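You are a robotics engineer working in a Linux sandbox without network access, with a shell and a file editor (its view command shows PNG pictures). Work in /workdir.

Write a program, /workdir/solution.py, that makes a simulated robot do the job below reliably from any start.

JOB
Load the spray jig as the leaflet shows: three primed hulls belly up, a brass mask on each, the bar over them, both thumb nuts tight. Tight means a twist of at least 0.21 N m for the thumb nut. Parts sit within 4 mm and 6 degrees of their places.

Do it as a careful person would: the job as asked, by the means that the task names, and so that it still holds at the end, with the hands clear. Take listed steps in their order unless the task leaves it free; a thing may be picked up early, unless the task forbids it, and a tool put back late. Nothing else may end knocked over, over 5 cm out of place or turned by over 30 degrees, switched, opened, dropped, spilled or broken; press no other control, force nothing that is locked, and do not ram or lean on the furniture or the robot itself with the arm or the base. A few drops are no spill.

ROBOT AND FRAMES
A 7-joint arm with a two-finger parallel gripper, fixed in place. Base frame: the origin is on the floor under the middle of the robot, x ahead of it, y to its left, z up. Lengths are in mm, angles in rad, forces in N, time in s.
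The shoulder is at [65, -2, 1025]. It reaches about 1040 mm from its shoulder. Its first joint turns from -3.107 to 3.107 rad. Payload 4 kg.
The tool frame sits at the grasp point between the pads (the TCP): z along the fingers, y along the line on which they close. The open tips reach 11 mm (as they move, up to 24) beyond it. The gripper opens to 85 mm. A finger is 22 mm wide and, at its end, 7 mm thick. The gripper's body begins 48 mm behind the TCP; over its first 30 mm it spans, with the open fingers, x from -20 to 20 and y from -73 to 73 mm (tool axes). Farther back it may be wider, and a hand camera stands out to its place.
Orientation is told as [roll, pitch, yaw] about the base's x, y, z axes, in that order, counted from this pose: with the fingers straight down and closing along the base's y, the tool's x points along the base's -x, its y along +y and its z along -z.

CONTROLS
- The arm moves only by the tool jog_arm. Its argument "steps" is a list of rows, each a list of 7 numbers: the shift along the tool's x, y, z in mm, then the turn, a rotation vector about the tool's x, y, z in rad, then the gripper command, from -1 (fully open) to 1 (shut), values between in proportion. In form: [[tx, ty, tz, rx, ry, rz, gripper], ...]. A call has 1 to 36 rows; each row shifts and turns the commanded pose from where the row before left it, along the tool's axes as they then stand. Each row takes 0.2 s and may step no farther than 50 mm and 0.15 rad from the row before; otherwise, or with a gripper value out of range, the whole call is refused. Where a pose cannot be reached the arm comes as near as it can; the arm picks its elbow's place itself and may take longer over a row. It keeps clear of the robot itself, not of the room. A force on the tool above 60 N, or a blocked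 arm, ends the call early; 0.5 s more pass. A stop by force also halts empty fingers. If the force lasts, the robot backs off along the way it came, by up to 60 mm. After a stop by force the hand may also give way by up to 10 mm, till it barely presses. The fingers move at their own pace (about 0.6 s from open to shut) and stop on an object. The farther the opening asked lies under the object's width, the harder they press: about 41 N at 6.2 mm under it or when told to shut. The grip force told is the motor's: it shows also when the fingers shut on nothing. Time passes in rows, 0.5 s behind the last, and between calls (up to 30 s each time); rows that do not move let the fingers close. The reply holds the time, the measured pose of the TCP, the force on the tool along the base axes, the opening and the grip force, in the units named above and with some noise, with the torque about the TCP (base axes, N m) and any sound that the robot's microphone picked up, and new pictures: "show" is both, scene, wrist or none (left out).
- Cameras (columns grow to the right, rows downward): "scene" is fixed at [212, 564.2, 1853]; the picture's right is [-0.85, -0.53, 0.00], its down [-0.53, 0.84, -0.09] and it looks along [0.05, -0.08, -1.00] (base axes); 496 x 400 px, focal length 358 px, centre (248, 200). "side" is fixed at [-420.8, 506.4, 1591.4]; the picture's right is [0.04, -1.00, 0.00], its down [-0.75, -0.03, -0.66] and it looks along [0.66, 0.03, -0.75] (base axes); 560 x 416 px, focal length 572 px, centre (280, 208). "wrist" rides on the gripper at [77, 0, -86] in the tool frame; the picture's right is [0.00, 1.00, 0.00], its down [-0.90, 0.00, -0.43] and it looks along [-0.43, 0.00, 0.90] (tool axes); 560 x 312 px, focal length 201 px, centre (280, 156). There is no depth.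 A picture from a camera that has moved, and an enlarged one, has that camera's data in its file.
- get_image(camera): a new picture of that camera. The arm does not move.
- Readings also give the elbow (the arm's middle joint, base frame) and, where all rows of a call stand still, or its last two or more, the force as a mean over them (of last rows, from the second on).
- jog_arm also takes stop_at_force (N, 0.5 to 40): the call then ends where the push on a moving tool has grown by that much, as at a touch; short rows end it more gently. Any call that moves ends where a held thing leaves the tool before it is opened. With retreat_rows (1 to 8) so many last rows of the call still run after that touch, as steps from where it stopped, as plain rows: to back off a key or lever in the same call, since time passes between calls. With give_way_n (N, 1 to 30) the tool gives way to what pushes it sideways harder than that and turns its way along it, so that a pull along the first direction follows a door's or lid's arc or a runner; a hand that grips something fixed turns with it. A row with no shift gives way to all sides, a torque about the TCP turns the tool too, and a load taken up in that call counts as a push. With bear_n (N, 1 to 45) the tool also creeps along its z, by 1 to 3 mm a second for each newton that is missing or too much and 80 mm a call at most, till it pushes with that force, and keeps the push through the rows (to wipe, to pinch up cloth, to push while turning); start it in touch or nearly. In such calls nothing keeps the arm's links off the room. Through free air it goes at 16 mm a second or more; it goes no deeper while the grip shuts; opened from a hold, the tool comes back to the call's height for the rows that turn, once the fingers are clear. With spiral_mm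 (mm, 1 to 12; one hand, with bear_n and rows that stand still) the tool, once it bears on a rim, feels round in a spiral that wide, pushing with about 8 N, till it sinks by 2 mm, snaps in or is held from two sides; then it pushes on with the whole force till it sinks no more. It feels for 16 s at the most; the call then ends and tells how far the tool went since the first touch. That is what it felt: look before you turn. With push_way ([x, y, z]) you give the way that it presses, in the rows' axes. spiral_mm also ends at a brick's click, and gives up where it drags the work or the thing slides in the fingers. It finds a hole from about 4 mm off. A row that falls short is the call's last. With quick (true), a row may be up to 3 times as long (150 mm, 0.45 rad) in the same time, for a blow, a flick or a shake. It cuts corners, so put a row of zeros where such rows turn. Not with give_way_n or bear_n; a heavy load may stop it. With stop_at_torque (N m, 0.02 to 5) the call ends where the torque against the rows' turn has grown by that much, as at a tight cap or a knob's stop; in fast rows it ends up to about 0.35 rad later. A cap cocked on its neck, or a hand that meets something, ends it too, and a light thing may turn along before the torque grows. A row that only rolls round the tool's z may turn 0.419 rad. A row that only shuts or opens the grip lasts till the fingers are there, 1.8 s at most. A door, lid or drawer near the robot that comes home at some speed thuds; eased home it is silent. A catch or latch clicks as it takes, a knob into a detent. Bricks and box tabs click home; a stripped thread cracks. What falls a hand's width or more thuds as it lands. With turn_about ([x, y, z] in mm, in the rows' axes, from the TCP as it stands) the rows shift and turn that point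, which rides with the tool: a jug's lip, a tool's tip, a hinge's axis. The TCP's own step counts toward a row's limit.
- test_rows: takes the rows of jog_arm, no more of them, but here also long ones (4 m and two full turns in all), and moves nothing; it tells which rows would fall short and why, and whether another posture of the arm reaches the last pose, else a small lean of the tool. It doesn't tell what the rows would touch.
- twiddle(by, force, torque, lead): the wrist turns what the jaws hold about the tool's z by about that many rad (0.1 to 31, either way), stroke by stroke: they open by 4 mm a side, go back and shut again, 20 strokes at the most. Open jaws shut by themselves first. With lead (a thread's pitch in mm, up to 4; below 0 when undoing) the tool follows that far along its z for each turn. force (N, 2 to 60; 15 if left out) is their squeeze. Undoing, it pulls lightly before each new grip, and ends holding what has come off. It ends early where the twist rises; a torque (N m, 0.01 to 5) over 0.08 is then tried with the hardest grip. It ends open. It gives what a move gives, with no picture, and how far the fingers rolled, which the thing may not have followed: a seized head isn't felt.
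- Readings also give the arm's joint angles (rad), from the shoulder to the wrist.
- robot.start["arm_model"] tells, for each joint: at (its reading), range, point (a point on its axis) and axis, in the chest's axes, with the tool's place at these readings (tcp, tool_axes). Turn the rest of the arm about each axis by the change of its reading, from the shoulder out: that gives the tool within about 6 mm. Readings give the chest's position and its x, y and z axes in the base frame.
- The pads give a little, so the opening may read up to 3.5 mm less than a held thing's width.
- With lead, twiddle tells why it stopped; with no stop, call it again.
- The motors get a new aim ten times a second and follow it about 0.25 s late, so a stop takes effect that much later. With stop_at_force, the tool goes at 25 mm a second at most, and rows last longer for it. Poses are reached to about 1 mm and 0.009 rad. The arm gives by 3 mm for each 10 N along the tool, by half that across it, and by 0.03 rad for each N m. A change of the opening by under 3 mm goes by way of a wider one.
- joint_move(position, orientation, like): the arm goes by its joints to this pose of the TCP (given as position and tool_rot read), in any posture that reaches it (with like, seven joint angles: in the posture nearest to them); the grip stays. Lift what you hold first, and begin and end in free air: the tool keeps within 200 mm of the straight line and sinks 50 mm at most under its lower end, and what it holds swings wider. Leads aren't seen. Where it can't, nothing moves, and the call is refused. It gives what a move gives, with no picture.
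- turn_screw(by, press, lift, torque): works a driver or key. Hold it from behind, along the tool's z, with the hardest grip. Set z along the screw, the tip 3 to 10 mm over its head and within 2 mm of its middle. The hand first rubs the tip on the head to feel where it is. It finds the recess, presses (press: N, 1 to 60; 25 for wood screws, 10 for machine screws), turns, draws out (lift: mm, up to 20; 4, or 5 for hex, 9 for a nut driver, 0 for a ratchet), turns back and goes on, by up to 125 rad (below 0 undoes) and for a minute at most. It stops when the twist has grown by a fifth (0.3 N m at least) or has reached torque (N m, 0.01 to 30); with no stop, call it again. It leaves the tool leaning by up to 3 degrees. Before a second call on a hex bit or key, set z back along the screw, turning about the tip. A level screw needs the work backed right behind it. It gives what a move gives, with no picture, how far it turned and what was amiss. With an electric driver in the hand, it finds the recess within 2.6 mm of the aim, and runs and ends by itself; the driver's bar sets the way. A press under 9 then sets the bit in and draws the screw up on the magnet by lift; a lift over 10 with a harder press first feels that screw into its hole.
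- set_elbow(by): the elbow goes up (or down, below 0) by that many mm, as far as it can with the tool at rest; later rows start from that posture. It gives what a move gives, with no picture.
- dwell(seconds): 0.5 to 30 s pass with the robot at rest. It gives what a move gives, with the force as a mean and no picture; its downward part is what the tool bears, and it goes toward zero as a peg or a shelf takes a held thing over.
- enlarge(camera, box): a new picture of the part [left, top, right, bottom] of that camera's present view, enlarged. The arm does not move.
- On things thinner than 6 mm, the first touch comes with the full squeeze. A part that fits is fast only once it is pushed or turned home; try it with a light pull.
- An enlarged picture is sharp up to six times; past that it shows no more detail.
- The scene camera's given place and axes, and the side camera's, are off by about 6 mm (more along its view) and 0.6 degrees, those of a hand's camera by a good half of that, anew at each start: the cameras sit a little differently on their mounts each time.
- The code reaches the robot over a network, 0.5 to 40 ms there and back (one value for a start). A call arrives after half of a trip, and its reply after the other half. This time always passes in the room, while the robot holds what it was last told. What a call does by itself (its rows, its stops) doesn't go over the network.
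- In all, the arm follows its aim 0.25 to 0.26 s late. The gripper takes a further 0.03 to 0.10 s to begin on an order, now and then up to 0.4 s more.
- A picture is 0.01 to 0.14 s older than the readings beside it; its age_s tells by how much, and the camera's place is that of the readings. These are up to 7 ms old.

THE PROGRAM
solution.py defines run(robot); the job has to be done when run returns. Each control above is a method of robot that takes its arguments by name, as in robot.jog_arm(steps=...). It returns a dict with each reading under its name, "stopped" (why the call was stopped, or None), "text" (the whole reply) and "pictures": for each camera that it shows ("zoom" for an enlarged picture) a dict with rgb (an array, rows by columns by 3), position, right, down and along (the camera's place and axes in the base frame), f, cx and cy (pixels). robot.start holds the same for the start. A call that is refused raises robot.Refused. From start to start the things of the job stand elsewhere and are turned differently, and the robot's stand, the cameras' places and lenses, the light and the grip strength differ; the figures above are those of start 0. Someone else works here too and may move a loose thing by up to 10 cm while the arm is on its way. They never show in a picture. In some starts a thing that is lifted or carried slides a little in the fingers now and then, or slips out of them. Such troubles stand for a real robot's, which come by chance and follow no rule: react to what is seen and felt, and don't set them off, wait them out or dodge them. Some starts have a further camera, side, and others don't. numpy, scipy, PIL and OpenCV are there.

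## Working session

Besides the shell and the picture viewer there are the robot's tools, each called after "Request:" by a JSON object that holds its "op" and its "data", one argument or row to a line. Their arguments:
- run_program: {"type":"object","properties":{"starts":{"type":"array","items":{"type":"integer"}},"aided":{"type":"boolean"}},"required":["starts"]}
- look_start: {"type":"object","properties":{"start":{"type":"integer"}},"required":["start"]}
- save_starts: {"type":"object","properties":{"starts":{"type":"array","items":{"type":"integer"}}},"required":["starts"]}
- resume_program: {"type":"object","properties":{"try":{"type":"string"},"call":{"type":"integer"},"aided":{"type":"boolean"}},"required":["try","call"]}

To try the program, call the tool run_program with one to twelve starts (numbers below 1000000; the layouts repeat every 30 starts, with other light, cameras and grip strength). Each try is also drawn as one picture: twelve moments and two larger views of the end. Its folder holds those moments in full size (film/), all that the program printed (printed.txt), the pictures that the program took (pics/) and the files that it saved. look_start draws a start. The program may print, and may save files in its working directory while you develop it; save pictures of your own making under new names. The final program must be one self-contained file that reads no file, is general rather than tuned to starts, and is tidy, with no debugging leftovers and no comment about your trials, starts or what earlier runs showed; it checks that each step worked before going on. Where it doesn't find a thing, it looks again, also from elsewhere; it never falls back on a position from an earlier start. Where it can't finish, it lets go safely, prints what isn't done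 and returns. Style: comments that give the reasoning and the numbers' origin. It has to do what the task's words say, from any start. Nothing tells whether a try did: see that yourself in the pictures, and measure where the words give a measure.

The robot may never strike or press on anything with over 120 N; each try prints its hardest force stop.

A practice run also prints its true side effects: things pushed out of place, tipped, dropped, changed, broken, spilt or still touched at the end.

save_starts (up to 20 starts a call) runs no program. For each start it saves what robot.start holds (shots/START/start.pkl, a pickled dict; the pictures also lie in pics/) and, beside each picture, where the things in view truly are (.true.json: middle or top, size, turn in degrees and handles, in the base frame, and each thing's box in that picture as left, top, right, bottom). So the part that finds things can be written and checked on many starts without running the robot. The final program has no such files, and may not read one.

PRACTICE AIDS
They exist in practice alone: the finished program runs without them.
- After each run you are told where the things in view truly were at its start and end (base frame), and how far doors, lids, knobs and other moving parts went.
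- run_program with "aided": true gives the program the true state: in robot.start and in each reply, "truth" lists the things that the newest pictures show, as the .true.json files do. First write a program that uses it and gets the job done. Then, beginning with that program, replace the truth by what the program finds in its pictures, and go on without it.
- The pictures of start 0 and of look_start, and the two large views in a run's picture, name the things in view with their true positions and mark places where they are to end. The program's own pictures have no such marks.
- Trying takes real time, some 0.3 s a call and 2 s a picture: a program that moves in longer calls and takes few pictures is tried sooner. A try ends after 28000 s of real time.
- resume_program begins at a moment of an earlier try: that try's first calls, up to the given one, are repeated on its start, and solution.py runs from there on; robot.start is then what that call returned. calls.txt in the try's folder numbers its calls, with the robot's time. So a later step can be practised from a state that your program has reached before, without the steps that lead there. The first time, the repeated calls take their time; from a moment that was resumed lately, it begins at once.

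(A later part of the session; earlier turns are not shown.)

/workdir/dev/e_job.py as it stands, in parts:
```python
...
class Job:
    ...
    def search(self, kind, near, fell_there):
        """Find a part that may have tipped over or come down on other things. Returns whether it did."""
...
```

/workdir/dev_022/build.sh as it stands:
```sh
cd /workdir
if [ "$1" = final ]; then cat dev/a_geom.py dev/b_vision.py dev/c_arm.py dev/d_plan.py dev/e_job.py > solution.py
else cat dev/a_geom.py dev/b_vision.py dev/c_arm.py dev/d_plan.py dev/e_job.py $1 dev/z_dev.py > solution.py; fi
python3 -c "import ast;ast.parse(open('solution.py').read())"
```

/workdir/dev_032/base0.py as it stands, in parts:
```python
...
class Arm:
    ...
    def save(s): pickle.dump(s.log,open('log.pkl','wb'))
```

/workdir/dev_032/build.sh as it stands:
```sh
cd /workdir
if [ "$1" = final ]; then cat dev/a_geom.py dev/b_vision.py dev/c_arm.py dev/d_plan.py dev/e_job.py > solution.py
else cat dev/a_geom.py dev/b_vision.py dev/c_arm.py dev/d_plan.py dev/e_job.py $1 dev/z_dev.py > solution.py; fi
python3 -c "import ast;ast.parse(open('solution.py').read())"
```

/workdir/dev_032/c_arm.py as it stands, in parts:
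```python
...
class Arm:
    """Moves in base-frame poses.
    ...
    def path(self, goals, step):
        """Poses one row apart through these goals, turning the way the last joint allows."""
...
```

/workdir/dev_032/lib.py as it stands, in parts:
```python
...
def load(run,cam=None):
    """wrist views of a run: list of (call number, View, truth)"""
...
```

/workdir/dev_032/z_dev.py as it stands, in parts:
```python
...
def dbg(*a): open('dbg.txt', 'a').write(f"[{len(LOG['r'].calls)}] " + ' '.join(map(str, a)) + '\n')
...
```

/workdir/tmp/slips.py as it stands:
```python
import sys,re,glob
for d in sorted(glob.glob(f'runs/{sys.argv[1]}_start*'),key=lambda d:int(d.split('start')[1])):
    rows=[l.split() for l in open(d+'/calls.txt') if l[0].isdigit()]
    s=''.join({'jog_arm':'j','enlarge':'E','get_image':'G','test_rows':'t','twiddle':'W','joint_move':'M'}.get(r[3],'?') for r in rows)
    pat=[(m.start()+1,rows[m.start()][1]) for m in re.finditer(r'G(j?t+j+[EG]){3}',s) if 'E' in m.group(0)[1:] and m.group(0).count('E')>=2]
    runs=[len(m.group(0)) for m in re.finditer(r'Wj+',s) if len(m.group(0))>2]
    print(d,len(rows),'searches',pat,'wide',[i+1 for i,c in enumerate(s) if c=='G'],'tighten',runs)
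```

View /workdir/tmp/a.png

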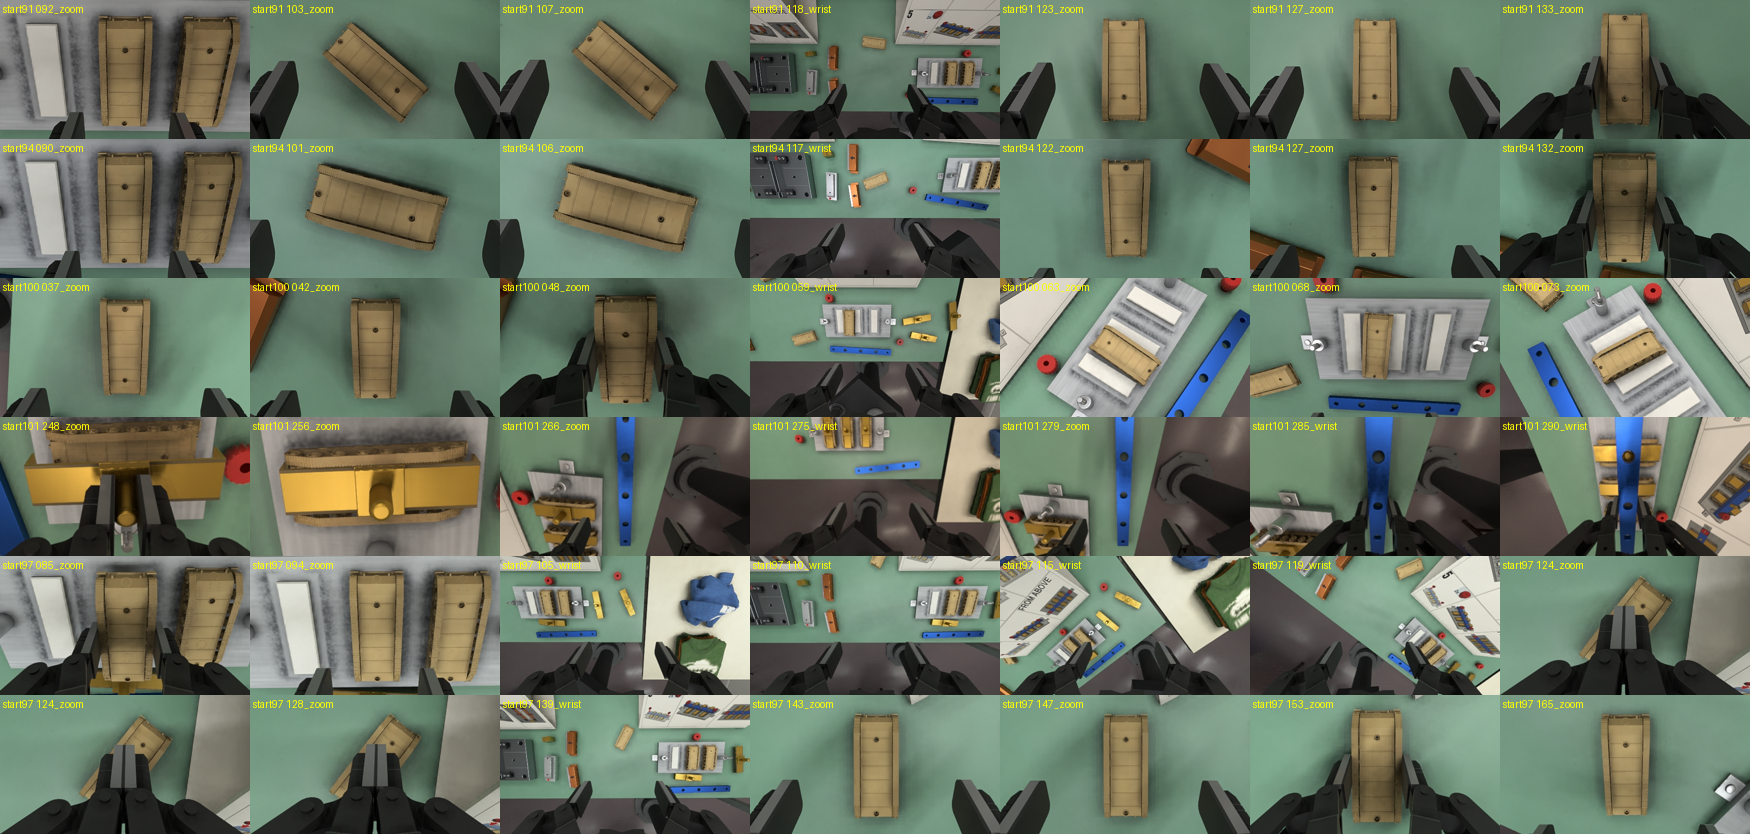

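Request:
{"op": "run_program", "data": {
  "starts": [103,104,105,106,107,108,109,110,111,112,113,114]
}}

```text
start 103: the program ran to its end; ended at 1166 s after 449 calls; force stops 0; side effects: none; picture: runs/038_start103/film.png
truly, at the start (base frame, mm): primed hull middle [109.0, 571.0, 749.0], turned 8.0 degrees; brass belly mask middle [743.0, 180.0, 761.0], turned -164.0 degrees; primed hull middle [281.0, 596.0, 749.0], turned -44.0 degrees; brass belly mask middle [605.0, 150.0, 761.0], turned -11.0 degrees; primed hull middle [353.0, 749.0, 749.0], turned 110.0 degrees; brass belly mask middle [611.0, 262.0, 761.0], turned -36.0 degrees; clamp bar middle [356.0, 296.0, 745.0], turned -64.0 degrees; thumb nut middle [205.0, 451.0, 749.0], turned 119.0 degrees; thumb nut middle [551.0, 242.0, 749.0], turned -176.0 degrees; spray jig leaflet middle [575.0, 547.0, 873.0], turned -45.0 degrees
truly, at the end (base frame, mm): primed hull middle [424.0, 396.0, 761.0], turned 45.0 degrees; brass belly mask middle [472.0, 350.0, 774.0], turned -135.0 degrees; primed hull middle [472.0, 349.0, 761.0], turned 45.0 degrees; brass belly mask middle [425.0, 396.0, 774.0], turned 45.0 degrees; primed hull middle [377.0, 443.0, 761.0], turned 45.0 degrees; brass belly mask middle [378.0, 443.0, 774.0], turned 45.0 degrees; clamp bar middle [425.0, 397.0, 778.0], turned -45.0 degrees; thumb nut middle [342.0, 478.0, 792.0], turned -153.0 degrees; thumb nut middle [506.0, 314.0, 792.0], turned -75.0 degrees; spray jig leaflet middle [577.0, 547.0, 873.0], turned -45.0 degrees
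The jig is loaded and both nuts are tight.

start 104: the program ran to its end; ended at 1039 s after 421 calls; force stops 0; side effects: none; picture: runs/038_start104/film.png
truly, at the start (base frame, mm): primed hull middle [486.0, 303.0, 749.0], turned 79.0 degrees; brass belly mask middle [528.0, -157.0, 761.0], turned 135.0 degrees; primed hull middle [656.0, 361.0, 749.0], turned 59.0 degrees; brass belly mask middle [580.0, -70.0, 761.0], turned -6.0 degrees; primed hull middle [835.0, 357.0, 749.0], turned -72.0 degrees; brass belly mask middle [713.0, -239.0, 761.0], turned 151.0 degrees; clamp bar middle [479.0, 39.0, 745.0], turned -94.0 degrees; thumb nut middle [421.0, 323.0, 749.0], turned 65.0 degrees; thumb nut middle [575.0, -251.0, 749.0], turned -165.0 degrees; spray jig leaflet middle [786.0, 70.0, 873.0], turned -91.0 degrees
truly, at the end (base frame, mm): primed hull middle [580.0, 15.0, 761.0], turned 0.0 degrees; brass belly mask middle [580.0, 80.0, 774.0], turned -180.0 degrees; primed hull middle [580.0, 80.0, 761.0], turned 0.0 degrees; brass belly mask middle [580.0, 147.0, 774.0], turned 180.0 degrees; primed hull middle [580.0, 146.0, 761.0], turned 0.0 degrees; brass belly mask middle [580.0, 15.0, 774.0], turned 180.0 degrees; clamp bar middle [581.0, 81.0, 778.0], turned -90.0 degrees; thumb nut middle [580.0, 196.0, 792.0], turned 135.0 degrees; thumb nut middle [580.0, -36.0, 792.0], turned -58.0 degrees; spray jig leaflet middle [786.0, 70.0, 873.0], turned -91.0 degrees
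The jig is loaded and both nuts are tight.

start 105: the program ran to its end; ended at 1002 s after 359 calls; force stops 0; side effects: none; picture: runs/038_start105/film.png
truly, at the start (base frame, mm): primed hull middle [193.0, 607.0, 749.0], turned -179.0 degrees; brass belly mask middle [579.0, 246.0, 761.0], turned -173.0 degrees; primed hull middle [316.0, 660.0, 749.0], turned 169.0 degrees; brass belly mask middle [716.0, 264.0, 761.0], turned 142.0 degrees; primed hull middle [344.0, 814.0, 749.0], turned -11.0 degrees; brass belly mask middle [854.0, 383.0, 761.0], turned 13.0 degrees; clamp bar middle [417.0, 398.0, 745.0], turned -47.0 degrees; thumb nut middle [312.0, 406.0, 749.0], turned -45.0 degrees; thumb nut middle [650.0, 352.0, 749.0], turned -159.0 degrees
truly, at the end (base frame, mm): primed hull middle [496.0, 468.0, 761.0], turned 45.0 degrees; brass belly mask middle [448.0, 513.0, 774.0], turned -135.0 degrees; primed hull middle [543.0, 421.0, 761.0], turned 45.0 degrees; brass belly mask middle [495.0, 467.0, 774.0], turned -135.0 degrees; primed hull middle [449.0, 515.0, 761.0], turned 45.0 degrees; brass belly mask middle [542.0, 420.0, 774.0], turned -135.0 degrees; clamp bar middle [495.0, 466.0, 778.0], turned -45.0 degrees; thumb nut middle [413.0, 549.0, 792.0], turned 44.0 degrees; thumb nut middle [577.0, 385.0, 792.0], turned -52.0 degrees; spray jig leaflet middle [630.0, 596.0, 873.0], turned -41.0 degrees
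The jig is loaded and both nuts are tight.

start 106: the program ran to its end; ended at 883 s after 316 calls; force stops 0; side effects: none; picture: runs/038_start106/film.png
truly, at the start (base frame, mm): primed hull middle [80.0, 592.0, 749.0], turned -10.0 degrees; brass belly mask middle [484.0, 149.0, 761.0], turned 119.0 degrees; primed hull middle [193.0, 501.0, 749.0], turned 1.0 degrees; brass belly mask middle [590.0, 143.0, 761.0], turned -39.0 degrees; primed hull middle [199.0, 687.0, 749.0], turned 99.0 degrees; brass belly mask middle [717.0, 247.0, 761.0], turned -119.0 degrees; clamp bar middle [317.0, 330.0, 745.0], turned -48.0 degrees; thumb nut middle [307.0, 643.0, 749.0], turned 59.0 degrees; thumb nut middle [581.0, 278.0, 749.0], turned 147.0 degrees; spray jig leaflet middle [595.0, 487.0, 873.0], turned -44.0 degrees
truly, at the end (base frame, mm): primed hull middle [378.0, 443.0, 761.0], turned 45.0 degrees; brass belly mask middle [378.0, 443.0, 774.0], turned -135.0 degrees; primed hull middle [424.0, 396.0, 761.0], turned 45.0 degrees; brass belly mask middle [425.0, 396.0, 774.0], turned 45.0 degrees; primed hull middle [472.0, 350.0, 761.0], turned 45.0 degrees; brass belly mask middle [471.0, 349.0, 774.0], turned -135.0 degrees; clamp bar middle [425.0, 396.0, 778.0], turned -45.0 degrees; thumb nut middle [342.0, 478.0, 792.0], turned 134.0 degrees; thumb nut middle [506.0, 314.0, 792.0], turned -110.0 degrees; spray jig leaflet middle [595.0, 487.0, 873.0], turned -44.0 degrees
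The jig is loaded and both nuts are tight.

start 107: the program ran to its end; ended at 949 s after 340 calls; force stops 0; side effects: none; picture: runs/038_start107/film.png
truly, at the start (base frame, mm): primed hull middle [229.0, 455.0, 749.0], turned 117.0 degrees; brass belly mask middle [549.0, 166.0, 761.0], turned 52.0 degrees; primed hull middle [151.0, 624.0, 749.0], turned 88.0 degrees; brass belly mask middle [497.0, 286.0, 761.0], turned 22.0 degrees; primed hull middle [289.0, 705.0, 749.0], turned 103.0 degrees; brass belly mask middle [695.0, 273.0, 761.0], turned 87.0 degrees; clamp bar middle [351.0, 292.0, 745.0], turned -48.0 degrees; thumb nut middle [283.0, 536.0, 749.0], turned -90.0 degrees; thumb nut middle [598.0, 112.0, 749.0], turned -154.0 degrees; spray jig leaflet middle [561.0, 540.0, 873.0], turned -50.0 degrees
truly, at the end (base frame, mm): primed hull middle [471.0, 350.0, 761.0], turned 45.0 degrees; brass belly mask middle [471.0, 349.0, 774.0], turned 45.0 degrees; primed hull middle [424.0, 396.0, 761.0], turned 45.0 degrees; brass belly mask middle [378.0, 442.0, 774.0], turned 44.0 degrees; primed hull middle [378.0, 442.0, 761.0], turned 45.0 degrees; brass belly mask middle [425.0, 396.0, 774.0], turned 45.0 degrees; clamp bar middle [425.0, 396.0, 778.0], turned -45.0 degrees; thumb nut middle [342.0, 478.0, 792.0], turned -20.0 degrees; thumb nut middle [506.0, 314.0, 792.0], turned -32.0 degrees; spray jig leaflet middle [561.0, 540.0, 873.0], turned -50.0 degrees
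The jig is loaded and both nuts are tight.

start 108: the program ran to its end; ended at 1112 s after 445 calls; force stops 0; side effects: none; picture: runs/038_start108/film.png
truly, at the start (base frame, mm): primed hull middle [303.0, 672.0, 749.0], turned 44.0 degrees; brass belly mask middle [714.0, 334.0, 761.0], turned 118.0 degrees; primed hull middle [214.0, 609.0, 749.0], turned 121.0 degrees; brass belly mask middle [530.0, 296.0, 761.0], turned 46.0 degrees; primed hull middle [294.0, 822.0, 749.0], turned 33.0 degrees; brass belly mask middle [623.0, 456.0, 761.0], turned 140.0 degrees; clamp bar middle [375.0, 405.0, 745.0], turned 142.0 degrees; thumb nut middle [141.0, 765.0, 749.0], turned -61.0 degrees; thumb nut middle [583.0, 269.0, 749.0], turned -115.0 degrees
truly, at the end (base frame, mm): primed hull middle [460.0, 503.0, 761.0], turned 45.0 degrees; brass belly mask middle [507.0, 456.0, 774.0], turned -135.0 degrees; primed hull middle [507.0, 457.0, 761.0], turned 45.0 degrees; brass belly mask middle [413.0, 549.0, 774.0], turned -135.0 degrees; primed hull middle [413.0, 549.0, 761.0], turned 45.0 degrees; brass belly mask middle [460.0, 503.0, 774.0], turned -135.0 degrees; clamp bar middle [460.0, 502.0, 778.0], turned 135.0 degrees; thumb nut middle [378.0, 584.0, 792.0], turned 15.0 degrees; thumb nut middle [542.0, 420.0, 792.0], turned -21.0 degrees; spray jig leaflet middle [611.0, 653.0, 873.0], turned -45.0 degrees
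The jig is loaded and both nuts are tight.

start 109: the program ran to its end; ended at 1027 s after 362 calls; force stops 0; side effects: none; picture: runs/038_start109/film.png
truly, at the start (base frame, mm): primed hull middle [119.0, 645.0, 749.0], turned -158.0 degrees; brass belly mask middle [544.0, 415.0, 761.0], turned -60.0 degrees; primed hull middle [237.0, 716.0, 749.0], turned 151.0 degrees; brass belly mask middle [504.0, 265.0, 761.0], turned 72.0 degrees; primed hull middle [294.0, 854.0, 749.0], turned 6.0 degrees; brass belly mask middle [657.0, 375.0, 761.0], turned 62.0 degrees; clamp bar middle [251.0, 499.0, 745.0], turned -51.0 degrees; thumb nut middle [348.0, 338.0, 749.0], turned -170.0 degrees; thumb nut middle [453.0, 356.0, 749.0], turned -15.0 degrees
truly, at the end (base frame, mm): primed hull middle [401.0, 491.0, 761.0], turned 45.0 degrees; brass belly mask middle [307.0, 585.0, 774.0], turned 45.0 degrees; primed hull middle [354.0, 537.0, 761.0], turned 44.0 degrees; brass belly mask middle [354.0, 538.0, 774.0], turned -136.0 degrees; primed hull middle [307.0, 585.0, 761.0], turned 45.0 degrees; brass belly mask middle [400.0, 491.0, 774.0], turned -135.0 degrees; clamp bar middle [353.0, 538.0, 778.0], turned -45.0 degrees; thumb nut middle [272.0, 619.0, 792.0], turned -63.0 degrees; thumb nut middle [436.0, 455.0, 792.0], turned 83.0 degrees; spray jig leaflet middle [543.0, 654.0, 873.0], turned -46.0 degrees
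The jig is loaded and both nuts are tight.

start 110: the program ran to its end; ended at 903 s after 318 calls; force stops 0; side effects: none; picture: runs/038_start110/film.png
truly, at the start (base frame, mm): primed hull middle [132.0, 494.0, 749.0], turned -11.0 degrees; brass belly mask middle [508.0, 71.0, 761.0], turned 140.0 degrees; primed hull middle [261.0, 512.0, 749.0], turned -50.0 degrees; brass belly mask middle [616.0, 124.0, 761.0], turned 150.0 degrees; primed hull middle [257.0, 671.0, 749.0], turned 160.0 degrees; brass belly mask middle [657.0, 203.0, 761.0], turned -54.0 degrees; clamp bar middle [316.0, 270.0, 745.0], turned -55.0 degrees; thumb nut middle [187.0, 633.0, 749.0], turned 81.0 degrees; thumb nut middle [548.0, 205.0, 749.0], turned -80.0 degrees; spray jig leaflet middle [566.0, 492.0, 873.0], turned -45.0 degrees; side slide middle [33.0, 610.0, 750.0], turned -40.0 degrees
truly, at the end (base frame, mm): primed hull middle [424.0, 326.0, 761.0], turned 45.0 degrees; brass belly mask middle [424.0, 325.0, 774.0], turned -135.0 degrees; primed hull middle [472.0, 279.0, 761.0], turned 45.0 degrees; brass belly mask middle [471.0, 279.0, 774.0], turned 45.0 degrees; primed hull middle [377.0, 372.0, 761.0], turned 45.0 degrees; brass belly mask middle [378.0, 372.0, 774.0], turned 45.0 degrees; clamp bar middle [425.0, 326.0, 778.0], turned 135.0 degrees; thumb nut middle [342.0, 407.0, 792.0], turned 141.0 degrees; thumb nut middle [506.0, 243.0, 792.0], turned 58.0 degrees; spray jig leaflet middle [566.0, 492.0, 873.0], turned -45.0 degrees
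The jig is loaded and both nuts are tight.

start 111: the program ran to its end; ended at 958 s after 370 calls; force stops 0; side effects: none; picture: runs/038_start111/film.png
truly, at the start (base frame, mm): primed hull middle [227.0, 584.0, 749.0], turned 146.0 degrees; brass belly mask middle [564.0, 229.0, 761.0], turned -25.0 degrees; primed hull middle [161.0, 737.0, 749.0], turned -84.0 degrees; brass belly mask middle [626.0, 137.0, 761.0], turned -119.0 degrees; primed hull middle [302.0, 686.0, 749.0], turned 147.0 degrees; brass belly mask middle [615.0, 326.0, 761.0], turned 150.0 degrees; clamp bar middle [366.0, 350.0, 745.0], turned 126.0 degrees; thumb nut middle [128.0, 616.0, 749.0], turned 10.0 degrees; thumb nut middle [547.0, 146.0, 749.0], turned -44.0 degrees
truly, at the end (base frame, mm): primed hull middle [471.0, 420.0, 761.0], turned 45.0 degrees; brass belly mask middle [424.0, 467.0, 774.0], turned 45.0 degrees; primed hull middle [378.0, 514.0, 761.0], turned 45.0 degrees; brass belly mask middle [471.0, 420.0, 774.0], turned -135.0 degrees; primed hull middle [425.0, 468.0, 761.0], turned 45.0 degrees; brass belly mask middle [377.0, 514.0, 774.0], turned -135.0 degrees; clamp bar middle [424.0, 467.0, 778.0], turned 135.0 degrees; thumb nut middle [342.0, 549.0, 792.0], turned 89.0 degrees; thumb nut middle [506.0, 385.0, 792.0], turned 70.0 degrees; spray jig leaflet middle [575.0, 618.0, 873.0], turned -45.0 degrees
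The jig is loaded and both nuts are tight.

start 112: the program ran to its end; ended at 1044 s after 384 calls; force stops 0; side effects: none; picture: runs/038_start112/film.png
truly, at the start (base frame, mm): primed hull middle [226.0, 414.0, 749.0], turned -6.0 degrees; brass belly mask middle [680.0, -47.0, 761.0], turned -51.0 degrees; primed hull middle [374.0, 573.0, 749.0], turned -87.0 degrees; brass belly mask middle [762.0, 126.0, 761.0], turned 144.0 degrees; primed hull middle [453.0, 461.0, 749.0], turned 127.0 degrees; brass belly mask middle [895.0, 189.0, 761.0], turned 32.0 degrees; clamp bar middle [548.0, 143.0, 745.0], turned -43.0 degrees; thumb nut middle [346.0, 354.0, 749.0], turned -120.0 degrees; thumb nut middle [650.0, 278.0, 749.0], turned 34.0 degrees; side slide middle [174.0, 539.0, 750.0], turned -40.0 degrees
truly, at the end (base frame, mm): primed hull middle [566.0, 255.0, 761.0], turned 45.0 degrees; brass belly mask middle [519.0, 301.0, 774.0], turned -135.0 degrees; primed hull middle [520.0, 302.0, 761.0], turned 45.0 degrees; brass belly mask middle [566.0, 254.0, 774.0], turned 45.0 degrees; primed hull middle [613.0, 208.0, 761.0], turned 45.0 degrees; brass belly mask middle [612.0, 208.0, 774.0], turned 45.0 degrees; clamp bar middle [565.0, 255.0, 778.0], turned -45.0 degrees; thumb nut middle [648.0, 173.0, 792.0], turned -66.0 degrees; thumb nut middle [484.0, 337.0, 792.0], turned 111.0 degrees; spray jig leaflet middle [709.0, 411.0, 873.0], turned -44.0 degrees
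The jig is loaded and both nuts are tight.

start 113: the program ran to its end; ended at 1085 s after 417 calls; force stops 0; side effects: none; picture: runs/038_start113/film.png
truly, at the start (base frame, mm): primed hull middle [70.0, 635.0, 749.0], turned 110.0 degrees; brass belly mask middle [473.0, 283.0, 761.0], turned -137.0 degrees; primed hull middle [121.0, 734.0, 749.0], turned 51.0 degrees; brass belly mask middle [553.0, 257.0, 761.0], turned -152.0 degrees; primed hull middle [223.0, 820.0, 749.0], turned 130.0 degrees; brass belly mask middle [639.0, 336.0, 761.0], turned -71.0 degrees; clamp bar middle [290.0, 337.0, 745.0], turned -45.0 degrees; thumb nut middle [229.0, 625.0, 749.0], turned 13.0 degrees; thumb nut middle [436.0, 314.0, 749.0], turned 57.0 degrees; spray jig leaflet middle [474.0, 605.0, 873.0], turned -42.0 degrees
truly, at the end (base frame, mm): primed hull middle [401.0, 421.0, 761.0], turned 46.0 degrees; brass belly mask middle [307.0, 514.0, 774.0], turned 45.0 degrees; primed hull middle [353.0, 467.0, 761.0], turned 45.0 degrees; brass belly mask middle [401.0, 420.0, 774.0], turned -135.0 degrees; primed hull middle [307.0, 514.0, 761.0], turned 45.0 degrees; brass belly mask middle [353.0, 467.0, 774.0], turned 45.0 degrees; clamp bar middle [353.0, 467.0, 778.0], turned -45.0 degrees; thumb nut middle [272.0, 549.0, 792.0], turned 85.0 degrees; thumb nut middle [436.0, 385.0, 792.0], turned -138.0 degrees; spray jig leaflet middle [474.0, 605.0, 873.0], turned -42.0 degrees
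The jig is loaded and both nuts are tight.

start 114: the program ran to its end; ended at 1251 s after 479 calls; force stops 0; side effects: none; picture: runs/038_start114/film.png
truly, at the start (base frame, mm): primed hull middle [237.0, 655.0, 749.0], turned -142.0 degrees; brass belly mask middle [678.0, 271.0, 761.0], turned -134.0 degrees; primed hull middle [289.0, 466.0, 749.0], turned -36.0 degrees; brass belly mask middle [627.0, 113.0, 761.0], turned -25.0 degrees; primed hull middle [410.0, 720.0, 749.0], turned -103.0 degrees; brass belly mask middle [846.0, 365.0, 761.0], turned 15.0 degrees; clamp bar middle [459.0, 265.0, 745.0], turned -43.0 degrees; thumb nut middle [400.0, 563.0, 749.0], turned 127.0 degrees; thumb nut middle [659.0, 179.0, 749.0], turned -172.0 degrees
truly, at the end (base frame, mm): primed hull middle [495.0, 396.0, 761.0], turned 45.0 degrees; brass belly mask middle [448.0, 443.0, 774.0], turned -135.0 degrees; primed hull middle [542.0, 349.0, 761.0], turned 45.0 degrees; brass belly mask middle [495.0, 396.0, 774.0], turned -135.0 degrees; primed hull middle [448.0, 443.0, 761.0], turned 45.0 degrees; brass belly mask middle [542.0, 349.0, 774.0], turned -135.0 degrees; clamp bar middle [495.0, 396.0, 778.0], turned -45.0 degrees; thumb nut middle [413.0, 478.0, 792.0], turned -136.0 degrees; thumb nut middle [577.0, 314.0, 792.0], turned 26.0 degrees; spray jig leaflet middle [646.0, 547.0, 873.0], turned -45.0 degrees
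The jig is loaded and both nuts are tight.
```

```bash
cd /workdir && python3 tmp/slips.py 038 && python3 - <<'E'
from PIL import Image, ImageDraw
import glob,re
def sheet(run,lo,hi,out,cols=6,w=280):
    fs=sorted(glob.glob(f'runs/{run}/pics/*.png'))
    fs=[f for f in fs if lo<=int(re.search(r'/(\d+)_',f.split('pics')[1]).group(1))<=hi]
    h=int(w*312/560); rows=(len(fs)+cols-1)//cols
    S=Image.new('RGB',(cols*w,rows*h))
    for i,f in enumerate(fs):
        im=Image.open(f).convert('RGB').resize((w,h)); ImageDraw.Draw(im).text((3,3),f.split('/')[-1][:-4],fill=(255,255,0)); S.paste(im,(i%cols*w,i//cols*h))
    S.save(out)
sheet('038_start103',20,9999,'tmp/a.png',8,220)
E
```

```text
runs/038_start103 449 searches [(20, '55.8'), (46, '108.2'), (147, '292.9'), (212, '424.5'), (265, '531.0')] wide [3, 20, 24, 46, 147, 212, 265, 335, 340] tighten [24, 15]
runs/038_start104 421 searches [(83, '175.3')] wide [3, 20, 24, 28, 83, 87, 104, 236, 241] tighten [72, 39]
runs/038_start105 359 searches [(77, '170.6')] wide [3, 20, 24, 77, 81, 98, 234, 239] tighten [28, 19]
runs/038_start106 316 searches [] wide [3, 20, 24, 193, 198] tighten [26, 24]
runs/038_start107 340 searches [(144, '287.3')] wide [3, 20, 24, 144, 195, 230, 235] tighten [15, 25]
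runs/038_start108 445 searches [(42, '100.7'), (88, '196.2')] wide [3, 20, 24, 42, 88, 301, 306] tighten [33, 21]
runs/038_start109 362 searches [(21, '59.9')] wide [4, 21, 25, 103, 107, 121, 243, 248] tighten [29, 16]
runs/038_start110 318 searches [(20, '57.5')] wide [3, 20, 24, 195, 200] tighten [30, 20]
runs/038_start111 370 searches [] wide [3, 20, 24, 215, 224, 229] tighten [28, 43]
runs/038_start112 384 searches [(178, '341.7'), (206, '402.8')] wide [3, 20, 24, 178, 206, 268, 273] tighten [17, 22]
runs/038_start113 417 searches [(149, '313.1')] wide [3, 20, 24, 28, 93, 149, 248, 253] tighten [72, 22]
runs/038_start114 479 searches [(131, '250.4'), (310, '586.8'), (342, '663.9'), (376, '751.1')] wide [3, 20, 24, 28, 32, 36, 108, 131, 276, 281, 310, 342, 376] tighten [14, 19]
```

View /workdir/tmp/a.png

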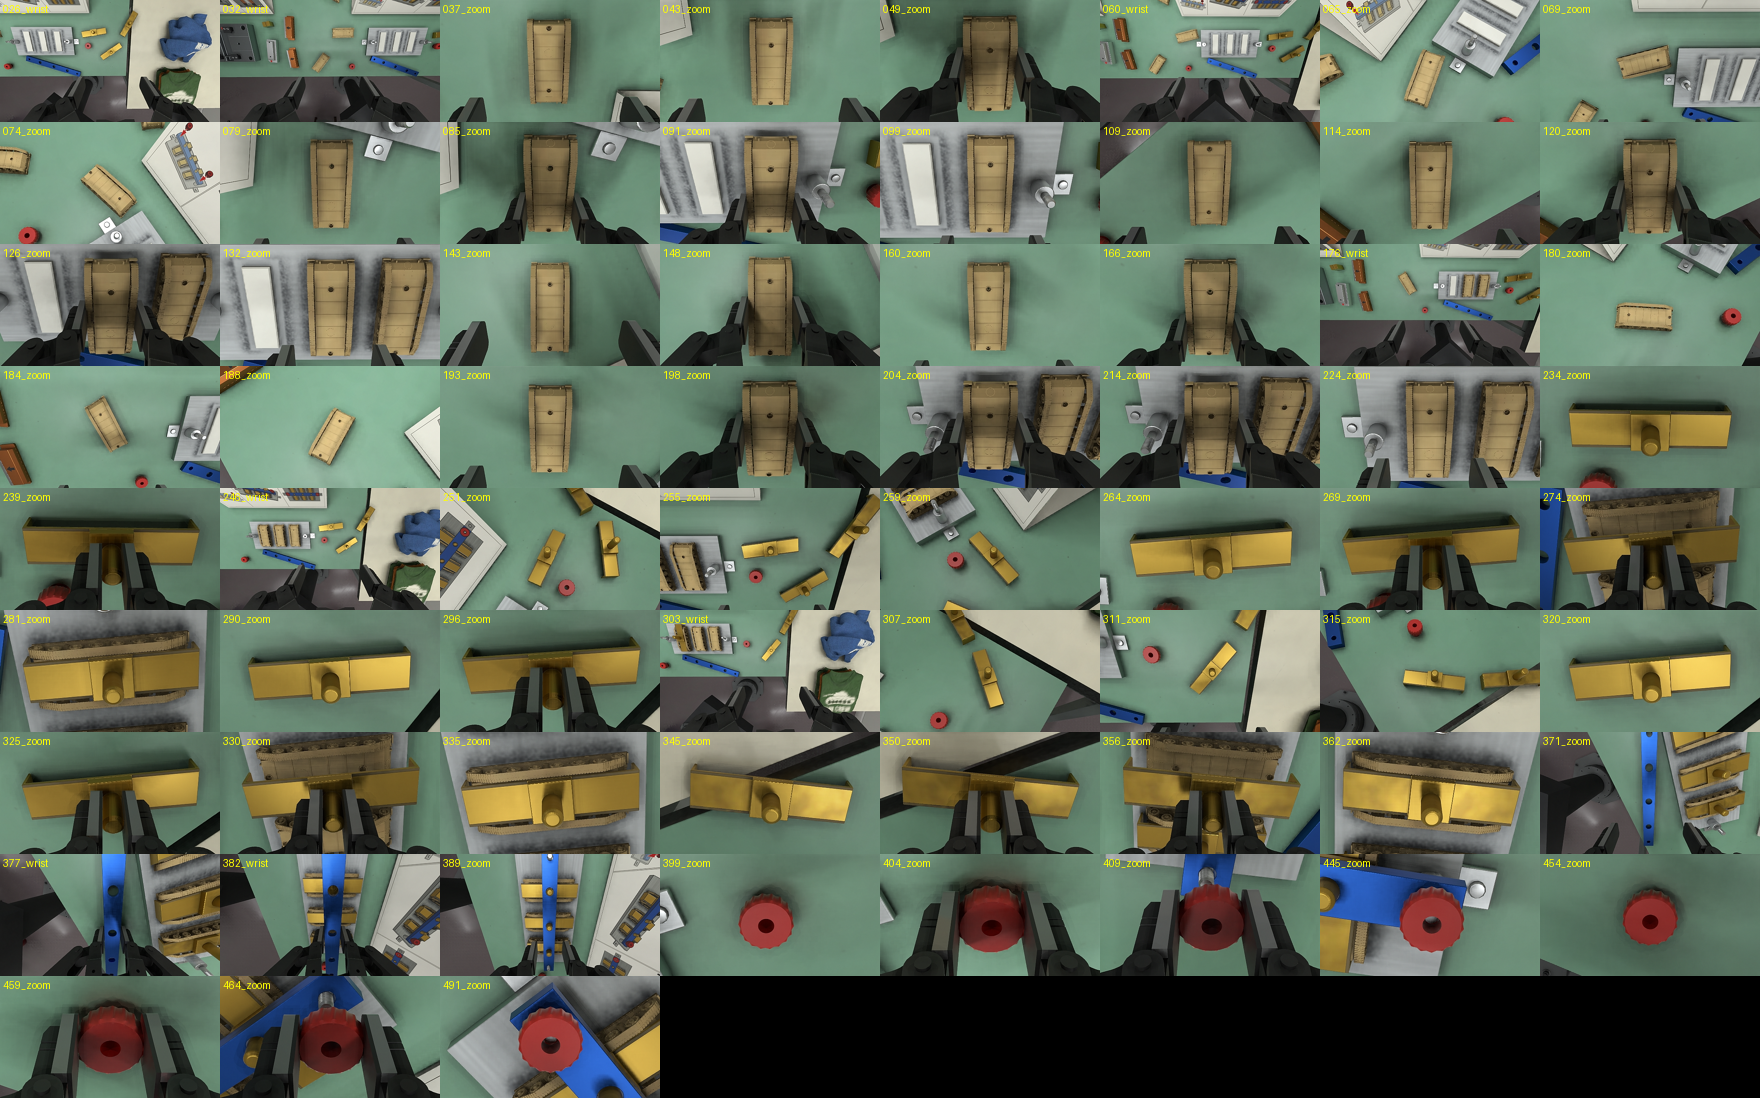

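```bash
cd /workdir && cat dev/z_dev.py && cat > dev/y_leaf.py <<'E'
_old_jog = Arm.jog
_seen = {}
def _jog(self, rows, **options):
    reply = _old_jog(self, rows, **dict(options, show="scene") if False else options)
    f = np.array(reply["ft_force"])
    if np.linalg.norm(f[:2]) > 3 and not options: dbg("SIDE FORCE", f)
    return reply
Arm.jog = _jog
_old_look = Job.look
def _look(self, *a, **k):
    view = _old_look(self, *a, **k)
    for t in self.robot.get_image(camera="scene").get("truth", []):
        if "leaflet" in t["name"] and _seen.get("l") != t["centre"]:
            _seen["l"] = t["centre"]; dbg("LEAFLET", t["centre"], t.get("turn"))
    return view
Job.look = _look
E
sh dev/build.sh dev/y_leaf.py
```

```text
# ======== development logging
import pickle, time, traceback
def pp(T): return f"({T[0,3]:.1f},{T[1,3]:.1f},{T[2,3]:.1f} yaw {np.degrees(heading(T)):.1f} tilt {np.degrees(tilt(T)):.1f})"
LOG = {'truth': None, 'r': None}
def dbg(*a): open('dbg.txt', 'a').write(f"[{len(LOG['r'].calls)}] " + ' '.join(map(str, a)) + '\n')
def fmt(c): return '(%.1f %.1f %.1f | %.0f %.0f %.0f)' % (*c[:3], *(np.array(c[3:]) * 1000))
def err(kind, T):
    ts = [t for t in (LOG['truth'] or []) if t['name'].endswith(kind)]
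    if not ts: return '?'
    t = min(ts, key=lambda t: np.linalg.norm(T[:2, 3] - t['centre'][:2]))
    return '%.0f/%.0f' % (np.linalg.norm(T[:2, 3] - t['centre'][:2]), np.degrees(wrap(heading(T) - np.radians(t['yaw']))) if kind != 'nut' else 0)
def off(kind, T):
    ts = [t for t in (LOG['truth'] or []) if t['name'].endswith(kind)]
    if not ts: return '?'
    c = carry(T, [0, 0, SHAPES[kind].size[2] / 2])
    t = min(ts, key=lambda t: np.linalg.norm(c - t['centre']))
    d = T[:3, :3].T @ (t['centre'] - c)
    return '(%.1f %.1f %.1f yaw %.0f tilt %s)' % (*d, np.degrees(wrap(np.radians(t['yaw']) - heading(T), np.pi)) if kind != 'nut' else t['yaw'], t.get('tilt'))
class Logged:
    def __init__(s, r): s._r = r; s.start = r.start; s.Refused = r.Refused; s.calls = []
    def __getattr__(s, name):
        def call(**k):
            try: out = getattr(s._r, name)(**k)
            except s.Refused as e:
                s.calls.append((name, k, ('refused', str(e)))); raise
            if out.get('truth'): LOG['truth'] = out['truth']
            rec = dict(out); rec['pictures'] = {n: {a: b for a, b in p.items() if a != 'rgb'} for n, p in out.get('pictures', {}).items()}
            s.calls.append((name, k, rec)); return out
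        return call
_run = run
def run(robot):
    r = LOG['r'] = Logged(robot); t = time.process_time()
    try: _run(r)
    except Exception: print(traceback.format_exc()[-900:])
    finally:
        pickle.dump((robot.start, r.calls), open('log.pkl', 'wb')); pickle.dump(LOG.get('held'), open('held.pkl', 'wb')); print('cpu', round(time.process_time() - t))
```

Request:
{"op": "run_program", "data": {
  "starts": [103],
  "aided": true
}}

```text
start 103: the program ran to its end; ended at 1010 s after 470 calls; force stops 0; side effects: none; picture: runs/039_start103/film.png
truly, at the start (base frame, mm): primed hull middle [109.0, 571.0, 749.0], turned 8.0 degrees; brass belly mask middle [743.0, 180.0, 761.0], turned -164.0 degrees; primed hull middle [281.0, 596.0, 749.0], turned -44.0 degrees; brass belly mask middle [605.0, 150.0, 761.0], turned -11.0 degrees; primed hull middle [353.0, 749.0, 749.0], turned 110.0 degrees; brass belly mask middle [611.0, 262.0, 761.0], turned -36.0 degrees; clamp bar middle [356.0, 296.0, 745.0], turned -64.0 degrees; thumb nut middle [205.0, 451.0, 749.0], turned 119.0 degrees; thumb nut middle [551.0, 242.0, 749.0], turned -176.0 degrees; spray jig leaflet middle [575.0, 547.0, 873.0], turned -45.0 degrees
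truly, at the end (base frame, mm): primed hull middle [424.0, 396.0, 761.0], turned 45.0 degrees; brass belly mask middle [471.0, 349.0, 774.0], turned -135.0 degrees; primed hull middle [471.0, 349.0, 761.0], turned 45.0 degrees; brass belly mask middle [424.0, 396.0, 774.0], turned 45.0 degrees; primed hull middle [377.0, 443.0, 761.0], turned 45.0 degrees; brass belly mask middle [377.0, 443.0, 774.0], turned 45.0 degrees; clamp bar middle [424.0, 396.0, 778.0], turned -45.0 degrees; thumb nut middle [342.0, 478.0, 792.0], turned 173.0 degrees; thumb nut middle [506.0, 314.0, 792.0], turned -68.0 degrees; spray jig leaflet middle [577.0, 546.0, 873.0], turned -45.0 degrees
The jig is loaded and both nuts are tight.
cpu 63
```

```bash
cd /workdir && grep -n "LEAFLET\|SIDE\|leaflet\|TROUBLE\|plan\|search\|DRAG" runs/039_start103/dbg.txt | cut -c1-200 | head -50
```

```text
1:[6] LEAFLET [575.0, 547.0, 873.0] None
4:[20] leaflet (116.0,0.0,0.0 yaw 0.0 tilt 0.0)
8:[30] plan hull D636 lean 0.0/0.0 left 0.0 w40.7 cost 1.0 True
10:[35] plan hull D636 lean 0.0/0.0 left 0.0 w40.7 cost 1.5 True
17:[63] plan hull D574 lean 0.0/0.0 left 0.0 w40.7 cost 0.6 True
19:[68] plan hull D574 lean 0.0/0.0 left 0.0 w40.7 cost 0.4 True
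28:[98] TROUBLE the hull does not go onto its seat 40.9 (0.5,-0.1,39.8 yaw -0.4 tilt 179.8)
30:[105] plan hull D574 lean 0.0/0.0 left 0.0 w40.7 cost 0.4 True
37:[134] plan hull D806 lean 0.4/0.4 left 0.0 w40.7 cost 6.3 False
39:[143] TROUBLE the fingers shut to 0 mm, which is not the hull 0.1 (196.8,294.9,28.3 yaw 64.3 tilt 157.6)
40:[150] LEAFLET [577.0, 546.0, 873.0] None
42:[150] plan hull D821 lean 0.4/0.4 left 0.0 w40.7 cost 4.1 False
43:[155] LEAFLET [45.0, 1077.0, 873.0] None
44:[155] LEAFLET [577.0, 546.0, 873.0] None
46:[161] LEAFLET [45.0, 1077.0, 873.0] None
47:[161] LEAFLET [577.0, 546.0, 873.0] None
50:[168] plan hull D655 lean 0.0/0.0 left 0.0 w40.7 cost 0.7 True
57:[197] plan mask D612 lean 0.0/0.0 left 0.0 w11.6 cost 0.1 True
64:[225] plan mask D567 lean 0.0/0.0 left 0.0 w11.6 cost 0.2 True
71:[256] plan mask D707 lean 0.0/0.0 left 0.0 w11.6 cost 0.4 True
78:[284] plan bar D419 lean 0.0/0.0 left 0.0 w26.0 cost 0.3 True
85:[312] plan nut D548 lean 0.0/0.0 left 0.0 w27.8 cost 0.0 True
95:[365] plan nut D474 lean 0.0/0.0 left 0.0 w27.8 cost 0.0 True
102:[398] SIDE FORCE [0.5 3.6 2.1]
103:[418] SIDE FORCE [2.7 2.2 3.4]
```

```bash
cd /workdir && sed -n 17,50p runs/039_start103/dbg.txt | cut -c1-190; python3 - <<'E'
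import pickle,numpy as np
start,calls=pickle.load(open('runs/039_start103/log.pkl','rb'))
for i,(n,k,r) in enumerate(calls):
    if 132<=i+1<=152:
        lf=[t['centre'] for t in r.get('truth',[]) if 'leaflet' in t['name'] and t['centre'][0]>400] if isinstance(r,dict) else None
        hl=[(t['centre'],t['yaw']) for t in r.get('truth',[]) if t['name']=='primed hull' and t['centre'][2]<755] if isinstance(r,dict) else None
        print(i+1,n,{a:(len(b) if a=='steps' else b) for a,b in k.items()},r.get('position'),r.get('ft_force'),r.get('stopped'),lf,hl)
E
```

```text
[63] plan hull D574 lean 0.0/0.0 left 0.0 w40.7 cost 0.6 True
[68] measure hull 1/1 0.8 1.18
[68] plan hull D574 lean 0.0/0.0 left 0.0 w40.7 cost 0.4 True
[73] measure hull 1/1 0.99 1.18
[79] held (-0.2 0.5 0.0 | -0 -0 3) 0.84 (0.2 0.7 1.2 | -0 0 -1) 0.93 true (-1.1 0.4 -0.2 yaw -0 tilt 0) w 40.7
[85] held (1.4 0.4 -0.0 | -0 -0 -12) 0.74 (0.8 0.0 -1.7 | 0 2 -8) 0.91 true (-0.4 -0.5 -3.5 yaw -0 tilt 1) w 40.7
[87]   down (0.6 0.5 2.9 | -5 -0 -4) stopped in row 5: the force on
[88]   felt (2.1 0.7 2.5 | -7 -6 -24) None
[94] held (-0.1 -0.4 0.0 | 0 0 7) 0.92 (-0.6 -0.6 -1.1 | -0 17 7) 0.93 true (-2.2 -1.0 -2.7 yaw 1 tilt 0) w 41.2
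[97]   down (0.5 0.2 3.0 | 0 1 2) stopped in row 5: the force on
[98]   felt (1.0 0.2 2.3 | -4 -4 -8) None
[98] TROUBLE the hull does not go onto its seat 40.9 (0.5,-0.1,39.8 yaw -0.4 tilt 179.8)
[103]   down (0.2 -0.0 2.1 | -1 -2 3) stopped in row 11: the force o
[105] plan hull D574 lean 0.0/0.0 left 0.0 w40.7 cost 0.4 True
[110] measure hull 2/-0 0.99 1.24
[116] held (0.2 0.8 0.0 | -0 -0 -0) 0.92 (0.4 0.9 0.8 | 0 2 -4) 0.93 true (-0.8 -0.2 -0.2 yaw 0 tilt 1) w 40.9
[122] held (0.5 -0.5 -0.0 | 0 -0 0) 0.8 (0.7 -0.2 1.1 | 0 14 -7) 0.88 true (-1.5 -1.0 -0.4 yaw -0 tilt 1) w 40.9
[125]   down (0.0 0.1 0.3 | 1 0 2) stopped in row 8: the force on
[129]   put (-0.0 -0.5 0.0 | 0 0 1) true (-1.5 -0.0 -0.2 yaw -0 tilt 0)
[132]   touch -0.6
[134] plan hull D806 lean 0.4/0.4 left 0.0 w40.7 cost 6.3 False
[139] measure hull 1/-1 0.95 1.04
[143] TROUBLE the fingers shut to 0 mm, which is not the hull 0.1 (196.8,294.9,28.3 yaw 64.3 tilt 157.6)
[150] LEAFLET [577.0, 546.0, 873.0] None
[150] stock m2/-180 m2/-180 m1/1 b1/180 h1/0 n1/0 n2/0
[150] plan hull D821 lean 0.4/0.4 left 0.0 w40.7 cost 4.1 False
[155] LEAFLET [45.0, 1077.0, 873.0] None
[155] LEAFLET [577.0, 546.0, 873.0] None
[155] measure hull 1/0 0.95 1.06
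[161] LEAFLET [45.0, 1077.0, 873.0] None
[161] LEAFLET [577.0, 546.0, 873.0] None
[161] held (-0.1 -0.6 0.0 | 0 -0 -4) 0.97 (-0.1 -0.5 0.9 | 0 -13 -6) 0.93 true (-1.4 -0.2 -0.2 yaw -0 tilt 0) w 41.1
[166]   down (0.9 0.1 0.1 | -0 2 -1) stopped in row 11: the force o
[168] plan hull D655 lean 0.0/0.0 left 0.0 w40.7 cost 0.7 True
132 jog_arm {'steps': 13, 'stop_at_force': 3} [413.5, 408.5, 793.5] [-0.6, -0.6, 1.1] stopped in row 8: the force on the tool changed by as much as was asked; the commanded pose now lies on the row's line, as far along as the tool got [[575.0, 547.0, 873.0]] [([353.0, 749.0, 749.0], 110.0)]
133 jog_arm {'steps': 8} [412.9, 408.7, 849.9] [-0.4, -0.2, -0.1] None [[575.0, 547.0, 873.0]] [([353.0, 749.0, 749.0], 110.0)]
134 jog_arm {'steps': 1} [412.9, 408.6, 849.7] [0.3, -0.1, 0.1] None [[575.0, 547.0, 873.0]] [([353.0, 749.0, 749.0], 110.0)]
135 jog_arm {'steps': 1} [412.9, 408.7, 849.8] [-0.2, 0.5, -0.7] None [[575.0, 547.0, 873.0]] [([353.0, 749.0, 749.0], 110.0)]
136 test_rows {'steps': 17} None None None [[575.0, 547.0, 873.0]] [([353.0, 749.0, 749.0], 110.0)]
137 jog_arm {'steps': 20} [356.0, 745.6, 844.1] [0.5, -0.2, 0.8] None [[575.0, 547.0, 873.0]] [([353.0, 749.0, 749.0], 110.0)]
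138 enlarge {'camera': 'wrist', 'box': [166, 116, 396, 244]} None None None [[575.0, 547.0, 873.0]] [([353.0, 749.0, 749.0], 110.0)]
139 get_image {'camera': 'scene'} None None None [[575.0, 547.0, 873.0]] [([353.0, 749.0, 749.0], 110.0)]
140 jog_arm {'steps': 1} [356.0, 745.6, 844.2] [-0.5, 0.1, 0.5] None [[575.0, 547.0, 873.0]] [([353.0, 749.0, 749.0], 110.0)]
141 jog_arm {'steps': 16, 'stop_at_force': 6} [355.3, 742.9, 778.7] [0.3, -0.5, 0.9] None [[576.0, 547.0, 873.0]] [([277.0, 791.0, 749.0], 102.0)]
142 jog_arm {'steps': 6, 'stop_at_force': 6} [355.0, 744.3, 768.5] [-0.1, 0.6, 0.0] None [[576.0, 547.0, 873.0]] [([277.0, 791.0, 749.0], 102.0)]
143 jog_arm {'steps': 1} [355.1, 744.2, 768.4] [-0.1, 0.4, 0.0] None [[576.0, 547.0, 873.0]] [([277.0, 791.0, 749.0], 102.0)]
144 jog_arm {'steps': 1} [355.3, 743.2, 768.9] [-0.4, -0.2, 0.2] None [[577.0, 546.0, 873.0]] [([277.0, 791.0, 749.0], 102.0)]
145 jog_arm {'steps': 11} [355.9, 744.3, 843.1] [-0.1, -0.7, -0.9] None [[577.0, 546.0, 873.0]] [([277.0, 791.0, 749.0], 102.0)]
146 jog_arm {'steps': 1} [355.9, 744.3, 843.1] [-0.5, 0.6, -0.7] None [[577.0, 546.0, 873.0]] [([277.0, 791.0, 749.0], 102.0)]
147 test_rows {'steps': 9} None None None [[577.0, 546.0, 873.0]] [([277.0, 791.0, 749.0], 102.0)]
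148 jog_arm {'steps': 12} [272.9, 670.7, 1007.9] [0.3, -0.9, -0.4] None [[577.0, 546.0, 873.0]] [([277.0, 791.0, 749.0], 102.0)]
149 get_image {'camera': 'wrist'} None None None [[577.0, 546.0, 873.0]] [([277.0, 791.0, 749.0], 102.0)]
150 get_image {'camera': 'scene'} None None None [[577.0, 546.0, 873.0]] [([277.0, 791.0, 749.0], 102.0)]
151 jog_arm {'steps': 1} [273.0, 670.7, 1007.9] [0.3, 0.5, -0.2] None [[577.0, 546.0, 873.0]] [([277.0, 791.0, 749.0], 102.0)]
152 test_rows {'steps': 8} None None None [[577.0, 546.0, 873.0]] [([277.0, 791.0, 749.0], 102.0)]
```

```bash
cd /workdir && cat > tmp/leaf.py <<'E'
import pickle,glob,numpy as np,re,os
from collections import defaultdict
out=defaultdict(list)
for d in sorted(glob.glob('runs/0[23]*_start*')):
    if not os.path.exists(d+'/log.pkl'): continue
    try: start,calls=pickle.load(open(d+'/log.pkl','rb'))
    except Exception: continue
    seq=[]
    for i,(n,k,r) in enumerate(calls):
        if isinstance(r,dict):
            for t in r.get('truth') or []:
                if t['name']=='spray jig leaflet':
                    c=(*t['centre'][:2],t['yaw'])
                    if not seq or seq[-1][1]!=c: seq.append((i+1,c))
    if seq: out[int(d.split('start')[1])%30].append((d[5:],seq))
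for l in sorted(out):
    print(l,out[l][0][1][0][1],[(d,s[1][0],s[-1][1]) for d,s in out[l] if len(s)>1])
E
python3 tmp/leaf.py
```

```text
1 (842.0, 146.0, -90.0) []
2 (717.0, 335.0, -45.0) []
3 (575.0, 618.0, -45.0) []
4 (454.0, 585.0, -48.0) []
6 (595.0, 558.0, -41.0) []
7 (540.0, 653.0, -45.0) []
8 (540.0, 653.0, -45.0) []
9 (579.0, 542.0, -46.0) []
10 (516.0, 541.0, -45.0) []
11 (611.0, 653.0, -45.0) []
12 (783.0, 293.0, -48.0) []
13 (575.0, 547.0, -45.0) [('021_start13', 88, (577.0, 546.0, -45.0)), ('022_start13', 98, (577.0, 547.0, -45.0)), ('029_start13', 141, (577.0, 546.0, -45.0)), ('031_start13', 174, (578.0, 546.0, -45.0)), ('034_start313', 92, (578.0, 546.0, -45.0)), ('036_start343', 369, (576.0, 547.0, -45.0)), ('039_start103', 141, (577.0, 546.0, -45.0))]
14 (786.0, 70.0, -91.0) []
15 (630.0, 596.0, -41.0) []
16 (595.0, 487.0, -44.0) [('036_start346', 1020, (596.0, 489.0, -44.0))]
17 (561.0, 540.0, -50.0) []
18 (611.0, 653.0, -45.0) []
19 (543.0, 654.0, -46.0) []
20 (566.0, 492.0, -45.0) []
22 (709.0, 411.0, -44.0) []
23 (474.0, 605.0, -42.0) []
24 (646.0, 547.0, -45.0) []
25 (471.0, 644.0, -43.0) []
26 (545.0, 569.0, -43.0) []
27 (492.0, 587.0, -49.0) []
28 (469.0, 582.0, -45.0) []
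29 (646.0, 618.0, -45.0) []
```

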